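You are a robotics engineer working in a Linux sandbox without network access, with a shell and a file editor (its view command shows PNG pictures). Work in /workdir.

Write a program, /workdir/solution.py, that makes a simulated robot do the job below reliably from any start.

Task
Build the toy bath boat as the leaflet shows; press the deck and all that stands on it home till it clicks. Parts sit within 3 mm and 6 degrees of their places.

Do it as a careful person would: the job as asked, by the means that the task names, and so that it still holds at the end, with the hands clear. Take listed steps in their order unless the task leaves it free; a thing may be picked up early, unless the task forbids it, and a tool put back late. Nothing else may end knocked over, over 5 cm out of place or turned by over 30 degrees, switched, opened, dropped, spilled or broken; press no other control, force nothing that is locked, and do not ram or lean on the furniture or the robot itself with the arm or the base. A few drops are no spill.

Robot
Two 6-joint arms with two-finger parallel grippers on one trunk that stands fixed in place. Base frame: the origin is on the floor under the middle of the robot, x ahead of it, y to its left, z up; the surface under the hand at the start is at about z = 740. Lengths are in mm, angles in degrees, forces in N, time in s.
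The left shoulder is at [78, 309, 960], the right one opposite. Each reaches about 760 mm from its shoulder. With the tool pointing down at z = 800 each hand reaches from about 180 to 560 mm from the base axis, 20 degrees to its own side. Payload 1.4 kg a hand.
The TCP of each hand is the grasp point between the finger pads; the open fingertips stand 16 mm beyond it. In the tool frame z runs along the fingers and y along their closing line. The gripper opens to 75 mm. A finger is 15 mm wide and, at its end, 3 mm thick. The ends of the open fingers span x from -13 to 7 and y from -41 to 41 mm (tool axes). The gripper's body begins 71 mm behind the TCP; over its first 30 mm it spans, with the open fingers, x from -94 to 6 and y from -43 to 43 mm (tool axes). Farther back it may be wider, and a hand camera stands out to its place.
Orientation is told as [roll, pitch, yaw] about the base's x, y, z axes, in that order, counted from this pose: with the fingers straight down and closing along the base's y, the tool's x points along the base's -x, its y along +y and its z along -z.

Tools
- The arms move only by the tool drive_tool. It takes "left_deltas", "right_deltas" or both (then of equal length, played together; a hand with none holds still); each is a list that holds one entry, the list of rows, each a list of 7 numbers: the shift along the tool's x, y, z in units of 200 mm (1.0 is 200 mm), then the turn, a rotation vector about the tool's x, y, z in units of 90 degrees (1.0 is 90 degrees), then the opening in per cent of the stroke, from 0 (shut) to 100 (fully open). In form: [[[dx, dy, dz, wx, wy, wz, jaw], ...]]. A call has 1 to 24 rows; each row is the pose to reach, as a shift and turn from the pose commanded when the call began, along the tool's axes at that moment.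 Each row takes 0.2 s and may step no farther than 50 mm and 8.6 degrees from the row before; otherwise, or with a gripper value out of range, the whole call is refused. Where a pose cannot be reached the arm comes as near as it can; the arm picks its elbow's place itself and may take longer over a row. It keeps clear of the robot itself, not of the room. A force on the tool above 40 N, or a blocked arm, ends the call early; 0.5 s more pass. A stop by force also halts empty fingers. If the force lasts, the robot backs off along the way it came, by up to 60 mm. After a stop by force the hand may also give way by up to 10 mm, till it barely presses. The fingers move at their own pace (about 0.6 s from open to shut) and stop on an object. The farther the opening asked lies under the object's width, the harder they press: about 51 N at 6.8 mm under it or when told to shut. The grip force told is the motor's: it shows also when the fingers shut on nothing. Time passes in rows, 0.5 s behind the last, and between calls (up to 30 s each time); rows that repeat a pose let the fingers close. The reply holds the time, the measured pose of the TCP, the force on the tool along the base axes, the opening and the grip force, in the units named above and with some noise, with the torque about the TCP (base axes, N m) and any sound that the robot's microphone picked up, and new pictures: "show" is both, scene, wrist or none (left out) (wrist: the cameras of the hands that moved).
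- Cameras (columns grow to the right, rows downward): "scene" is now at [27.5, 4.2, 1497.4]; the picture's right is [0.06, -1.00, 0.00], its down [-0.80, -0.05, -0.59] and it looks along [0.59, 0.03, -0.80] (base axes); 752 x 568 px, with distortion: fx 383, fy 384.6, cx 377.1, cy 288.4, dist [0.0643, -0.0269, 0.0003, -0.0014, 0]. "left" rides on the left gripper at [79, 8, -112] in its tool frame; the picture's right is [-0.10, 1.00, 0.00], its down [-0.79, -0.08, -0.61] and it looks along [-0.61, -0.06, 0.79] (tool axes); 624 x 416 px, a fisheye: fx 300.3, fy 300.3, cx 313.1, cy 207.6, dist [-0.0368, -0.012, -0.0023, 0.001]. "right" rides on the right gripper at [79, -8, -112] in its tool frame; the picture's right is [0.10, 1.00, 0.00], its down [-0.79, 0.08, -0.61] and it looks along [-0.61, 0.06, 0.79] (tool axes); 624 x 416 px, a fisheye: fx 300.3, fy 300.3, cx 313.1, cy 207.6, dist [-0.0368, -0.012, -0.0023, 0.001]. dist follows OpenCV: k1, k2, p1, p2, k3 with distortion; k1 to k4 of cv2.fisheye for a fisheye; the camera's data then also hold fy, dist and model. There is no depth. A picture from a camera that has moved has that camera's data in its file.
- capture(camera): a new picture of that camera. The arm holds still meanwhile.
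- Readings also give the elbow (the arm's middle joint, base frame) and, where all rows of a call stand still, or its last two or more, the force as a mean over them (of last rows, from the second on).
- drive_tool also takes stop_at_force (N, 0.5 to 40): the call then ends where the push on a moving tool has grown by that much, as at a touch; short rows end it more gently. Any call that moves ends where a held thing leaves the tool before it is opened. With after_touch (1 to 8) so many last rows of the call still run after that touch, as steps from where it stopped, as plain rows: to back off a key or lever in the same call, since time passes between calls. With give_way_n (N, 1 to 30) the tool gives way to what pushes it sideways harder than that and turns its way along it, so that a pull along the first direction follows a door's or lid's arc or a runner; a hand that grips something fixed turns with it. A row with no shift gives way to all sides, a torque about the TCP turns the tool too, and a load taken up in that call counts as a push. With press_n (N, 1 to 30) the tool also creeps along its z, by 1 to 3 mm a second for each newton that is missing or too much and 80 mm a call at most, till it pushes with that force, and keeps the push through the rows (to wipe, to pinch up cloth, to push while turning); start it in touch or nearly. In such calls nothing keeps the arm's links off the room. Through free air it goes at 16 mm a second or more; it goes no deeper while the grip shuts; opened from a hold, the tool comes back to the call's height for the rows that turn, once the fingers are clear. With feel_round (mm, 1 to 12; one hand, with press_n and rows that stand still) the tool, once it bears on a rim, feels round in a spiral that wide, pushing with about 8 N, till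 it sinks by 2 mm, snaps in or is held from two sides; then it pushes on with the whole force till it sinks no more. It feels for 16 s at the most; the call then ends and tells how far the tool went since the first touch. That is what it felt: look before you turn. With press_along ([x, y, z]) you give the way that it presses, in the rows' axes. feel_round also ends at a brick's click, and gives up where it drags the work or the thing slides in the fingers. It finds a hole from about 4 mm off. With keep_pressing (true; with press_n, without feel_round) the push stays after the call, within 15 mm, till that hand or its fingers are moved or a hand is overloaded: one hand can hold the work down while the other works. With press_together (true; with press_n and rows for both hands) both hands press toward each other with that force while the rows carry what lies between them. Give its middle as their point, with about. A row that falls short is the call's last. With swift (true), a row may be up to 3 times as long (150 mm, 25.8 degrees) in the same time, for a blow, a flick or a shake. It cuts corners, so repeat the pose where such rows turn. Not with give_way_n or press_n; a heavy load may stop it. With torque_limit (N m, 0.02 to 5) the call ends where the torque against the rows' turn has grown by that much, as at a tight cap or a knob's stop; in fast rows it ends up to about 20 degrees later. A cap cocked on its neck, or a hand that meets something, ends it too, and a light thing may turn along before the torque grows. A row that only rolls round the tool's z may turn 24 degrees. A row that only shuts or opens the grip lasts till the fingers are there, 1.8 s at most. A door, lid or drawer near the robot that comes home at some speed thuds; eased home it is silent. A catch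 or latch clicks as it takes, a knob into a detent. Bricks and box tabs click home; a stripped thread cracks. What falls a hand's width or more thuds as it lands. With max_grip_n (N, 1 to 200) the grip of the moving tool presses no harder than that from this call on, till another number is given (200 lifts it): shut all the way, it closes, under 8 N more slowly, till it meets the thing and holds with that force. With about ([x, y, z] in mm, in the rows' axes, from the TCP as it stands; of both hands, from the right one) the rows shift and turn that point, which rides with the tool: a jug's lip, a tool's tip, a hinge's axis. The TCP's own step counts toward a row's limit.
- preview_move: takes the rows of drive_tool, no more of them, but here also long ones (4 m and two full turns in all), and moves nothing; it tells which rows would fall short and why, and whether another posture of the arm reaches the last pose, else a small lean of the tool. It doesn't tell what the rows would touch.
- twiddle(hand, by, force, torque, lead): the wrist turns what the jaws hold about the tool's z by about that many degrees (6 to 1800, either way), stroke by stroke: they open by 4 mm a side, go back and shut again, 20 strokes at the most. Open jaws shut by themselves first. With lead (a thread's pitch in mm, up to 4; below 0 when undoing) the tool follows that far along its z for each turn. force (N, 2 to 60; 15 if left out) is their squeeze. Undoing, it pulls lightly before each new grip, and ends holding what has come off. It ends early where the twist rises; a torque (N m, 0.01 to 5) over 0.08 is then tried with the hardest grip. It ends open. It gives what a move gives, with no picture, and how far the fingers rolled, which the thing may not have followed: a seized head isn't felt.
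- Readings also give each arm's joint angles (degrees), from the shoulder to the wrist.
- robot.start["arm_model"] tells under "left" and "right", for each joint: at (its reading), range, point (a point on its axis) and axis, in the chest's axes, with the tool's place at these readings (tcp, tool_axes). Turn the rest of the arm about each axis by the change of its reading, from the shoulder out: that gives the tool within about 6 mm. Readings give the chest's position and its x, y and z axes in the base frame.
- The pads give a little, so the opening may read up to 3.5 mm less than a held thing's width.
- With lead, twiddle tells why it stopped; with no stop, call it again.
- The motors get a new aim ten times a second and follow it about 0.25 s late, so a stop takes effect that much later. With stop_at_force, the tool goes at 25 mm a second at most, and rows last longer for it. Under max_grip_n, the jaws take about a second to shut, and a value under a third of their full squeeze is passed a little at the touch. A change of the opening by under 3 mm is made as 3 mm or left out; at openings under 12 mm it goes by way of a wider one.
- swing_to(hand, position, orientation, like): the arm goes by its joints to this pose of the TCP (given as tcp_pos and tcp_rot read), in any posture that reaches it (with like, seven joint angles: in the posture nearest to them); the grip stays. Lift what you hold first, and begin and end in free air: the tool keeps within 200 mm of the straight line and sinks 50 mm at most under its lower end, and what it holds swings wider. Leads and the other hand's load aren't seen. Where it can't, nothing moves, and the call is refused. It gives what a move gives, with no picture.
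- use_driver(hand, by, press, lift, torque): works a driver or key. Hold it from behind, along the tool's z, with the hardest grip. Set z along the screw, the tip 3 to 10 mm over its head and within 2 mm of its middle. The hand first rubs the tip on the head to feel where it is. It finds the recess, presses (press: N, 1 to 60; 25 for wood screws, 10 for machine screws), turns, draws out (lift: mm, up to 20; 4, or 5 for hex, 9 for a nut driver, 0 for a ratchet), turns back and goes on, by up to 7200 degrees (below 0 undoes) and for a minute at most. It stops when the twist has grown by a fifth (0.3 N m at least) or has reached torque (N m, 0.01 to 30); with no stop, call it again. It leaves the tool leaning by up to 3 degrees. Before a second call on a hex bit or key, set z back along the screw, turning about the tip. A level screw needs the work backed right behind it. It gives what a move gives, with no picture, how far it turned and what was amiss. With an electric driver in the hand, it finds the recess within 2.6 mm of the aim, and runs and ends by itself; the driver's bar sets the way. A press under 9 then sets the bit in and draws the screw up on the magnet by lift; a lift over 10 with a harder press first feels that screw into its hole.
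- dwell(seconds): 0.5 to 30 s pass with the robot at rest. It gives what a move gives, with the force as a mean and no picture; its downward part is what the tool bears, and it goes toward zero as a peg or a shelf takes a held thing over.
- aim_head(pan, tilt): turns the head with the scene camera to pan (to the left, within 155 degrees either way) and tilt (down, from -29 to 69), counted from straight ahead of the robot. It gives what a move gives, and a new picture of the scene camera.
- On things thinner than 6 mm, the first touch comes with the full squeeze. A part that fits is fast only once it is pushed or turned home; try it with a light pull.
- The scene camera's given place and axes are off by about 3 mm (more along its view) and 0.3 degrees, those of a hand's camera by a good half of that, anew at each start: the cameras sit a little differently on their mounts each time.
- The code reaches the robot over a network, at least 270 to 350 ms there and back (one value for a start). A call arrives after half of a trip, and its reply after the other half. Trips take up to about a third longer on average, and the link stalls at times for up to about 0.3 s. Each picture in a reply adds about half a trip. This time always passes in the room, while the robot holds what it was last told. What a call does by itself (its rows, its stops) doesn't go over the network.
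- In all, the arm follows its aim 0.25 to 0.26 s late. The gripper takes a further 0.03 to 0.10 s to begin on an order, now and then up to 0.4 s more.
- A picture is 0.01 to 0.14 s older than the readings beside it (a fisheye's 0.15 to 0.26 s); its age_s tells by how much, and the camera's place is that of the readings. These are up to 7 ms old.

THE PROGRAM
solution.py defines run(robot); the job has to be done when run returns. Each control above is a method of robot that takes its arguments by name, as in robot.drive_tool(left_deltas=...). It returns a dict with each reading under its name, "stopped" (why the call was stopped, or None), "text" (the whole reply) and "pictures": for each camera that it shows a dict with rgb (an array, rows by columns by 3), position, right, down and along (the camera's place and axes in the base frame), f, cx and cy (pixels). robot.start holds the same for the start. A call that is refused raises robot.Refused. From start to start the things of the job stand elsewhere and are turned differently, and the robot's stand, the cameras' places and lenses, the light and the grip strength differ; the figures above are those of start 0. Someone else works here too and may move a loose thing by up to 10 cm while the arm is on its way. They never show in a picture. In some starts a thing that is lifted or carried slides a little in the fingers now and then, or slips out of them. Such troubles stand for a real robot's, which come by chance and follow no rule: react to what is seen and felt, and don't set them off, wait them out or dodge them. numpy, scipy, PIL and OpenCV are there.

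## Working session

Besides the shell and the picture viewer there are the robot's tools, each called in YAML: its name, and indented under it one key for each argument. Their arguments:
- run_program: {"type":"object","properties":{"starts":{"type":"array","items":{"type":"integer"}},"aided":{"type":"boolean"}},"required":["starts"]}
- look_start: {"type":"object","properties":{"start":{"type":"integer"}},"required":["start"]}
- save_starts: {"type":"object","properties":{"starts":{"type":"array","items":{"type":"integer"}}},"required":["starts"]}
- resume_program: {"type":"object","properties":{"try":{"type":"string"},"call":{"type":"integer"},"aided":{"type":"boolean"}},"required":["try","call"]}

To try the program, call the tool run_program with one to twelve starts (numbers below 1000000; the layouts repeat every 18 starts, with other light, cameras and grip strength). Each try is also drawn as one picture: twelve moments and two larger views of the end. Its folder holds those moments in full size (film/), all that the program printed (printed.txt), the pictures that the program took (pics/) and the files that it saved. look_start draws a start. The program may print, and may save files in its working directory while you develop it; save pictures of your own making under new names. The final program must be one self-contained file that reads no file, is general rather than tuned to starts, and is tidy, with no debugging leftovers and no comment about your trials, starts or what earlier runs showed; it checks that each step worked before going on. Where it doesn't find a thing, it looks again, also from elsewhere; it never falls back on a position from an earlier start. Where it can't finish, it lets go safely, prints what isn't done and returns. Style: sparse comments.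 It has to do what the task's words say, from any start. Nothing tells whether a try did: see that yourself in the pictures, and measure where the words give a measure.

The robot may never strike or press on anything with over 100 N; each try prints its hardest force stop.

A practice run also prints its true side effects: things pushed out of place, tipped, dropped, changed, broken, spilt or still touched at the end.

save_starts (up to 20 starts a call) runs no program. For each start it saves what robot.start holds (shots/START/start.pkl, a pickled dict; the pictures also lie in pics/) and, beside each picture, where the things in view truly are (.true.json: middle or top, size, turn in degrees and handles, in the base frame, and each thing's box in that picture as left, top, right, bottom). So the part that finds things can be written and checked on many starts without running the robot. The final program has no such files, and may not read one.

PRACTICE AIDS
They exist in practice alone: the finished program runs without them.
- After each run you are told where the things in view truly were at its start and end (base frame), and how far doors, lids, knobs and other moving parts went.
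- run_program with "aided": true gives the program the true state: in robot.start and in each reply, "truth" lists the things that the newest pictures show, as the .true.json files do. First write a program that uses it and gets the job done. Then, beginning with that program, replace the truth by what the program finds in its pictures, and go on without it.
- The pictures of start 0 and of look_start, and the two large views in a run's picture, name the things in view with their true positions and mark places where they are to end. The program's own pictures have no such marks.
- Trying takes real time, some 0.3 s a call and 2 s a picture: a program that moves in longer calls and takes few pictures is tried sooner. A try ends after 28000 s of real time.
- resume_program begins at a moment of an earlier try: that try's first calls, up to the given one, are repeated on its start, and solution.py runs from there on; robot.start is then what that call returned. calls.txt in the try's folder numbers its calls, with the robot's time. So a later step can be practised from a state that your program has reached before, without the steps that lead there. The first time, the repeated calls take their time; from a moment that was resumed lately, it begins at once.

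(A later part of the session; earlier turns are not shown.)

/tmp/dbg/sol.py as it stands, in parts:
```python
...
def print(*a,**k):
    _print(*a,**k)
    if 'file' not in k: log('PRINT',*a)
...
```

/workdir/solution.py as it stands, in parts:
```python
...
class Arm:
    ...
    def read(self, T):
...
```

```bash
cd /workdir && cmp solution.py dev/sol_063.py && echo SAME && python -c "import ast;ast.parse(open('solution.py').read());print('parses')" && wc -l solution.py && grep -nE "open\(|pickle|truth|imwrite|\.save\(|np\.load|json" solution.py; grep -n "#" solution.py | head -80
```

```text
SAME
parses
2206 solution.py
19:# ---------------------------------------------------------------- geometry
162:# ---------------------------------------------------------------- shapes
284:# Colours as seen when the table is scaled to (1, 1, 1).
336:# Each part upright, its origin under its middle (the axle's on its axis), x toward the bow.
378:# ---------------------------------------------------------------- fitting shapes to pictures
596:        # The sides of steel mirror what is round them.
599:        # White may be darker than the table on its sides, and anywhere under the hand.
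686:# ---------------------------------------------------------------- the arms
698:# The readings make up for most of the shift that comes with a tilt of the wrist; mm for each degree.
837:# ---------------------------------------------------------------- the parts and their places
841:# Points on the pads that may meet a hold, with what they cost; with the pads' very corners, a finger may graze the table.
845:# A hold: its middle, the line the jaws close along (None round the part's z), its width and what it costs.
847:# A kind of part: how many turns about z look alike (0: all), its pad point for fitting, and its holds, that for fitting first.
871:# A step of the leaflet: the part, the step it stands on, its place there, the height at which it first meets that, whether it clicks.
891:# A grasp: the tool's pose in the part's axes, and the hold it uses.
997:# ---------------------------------------------------------------- finding parts
1021:    # From close by, the top of steel may mirror the dark hand.
1056:        # The edge of the robot's dark stand looks too much like a dull part.
1217:# ---------------------------------------------------------------- moving and looking
1463:# ---------------------------------------------------------------- planning
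1465:# A move of one part: the arm, its grasp, how far the jaws open at either end, where the part goes and what that costs.
1467:# A drag of one part; it is risky if the part may tip over, or gets no more than a short way.
1471:# A part that is let go leaning this much still comes to stand.
1516:        # High over the table the hand has not settled yet, so it keeps farther from things, unless that leaves no way.
1690:                # The stroke ends before a part that rolls gets to the fingertip.
1718:# ---------------------------------------------------------------- keeping track of the parts
1775:        # A part that falls may knock another one over, and come to lie in its place.
1845:# ---------------------------------------------------------------- the job
1849:# How freely a fitted part lies in its place.
1853:# How far off its place a part is set in each try at fitting it.
1855:# The heights over their places at which the paddle wheels pass the hull's rim, and the deck passes between them.
1857:# By how many mm the arm seems lower than it is for each newton that it presses with.
1925:            # Steel shows too faintly to tell the ballast's side from its top, but the jaws tell.
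2046:        # The wrist yields so far under a hard push that the height only tells once the push has eased.
2102:        # The deck hides the hull from the hand that carries it, except from the side.
```

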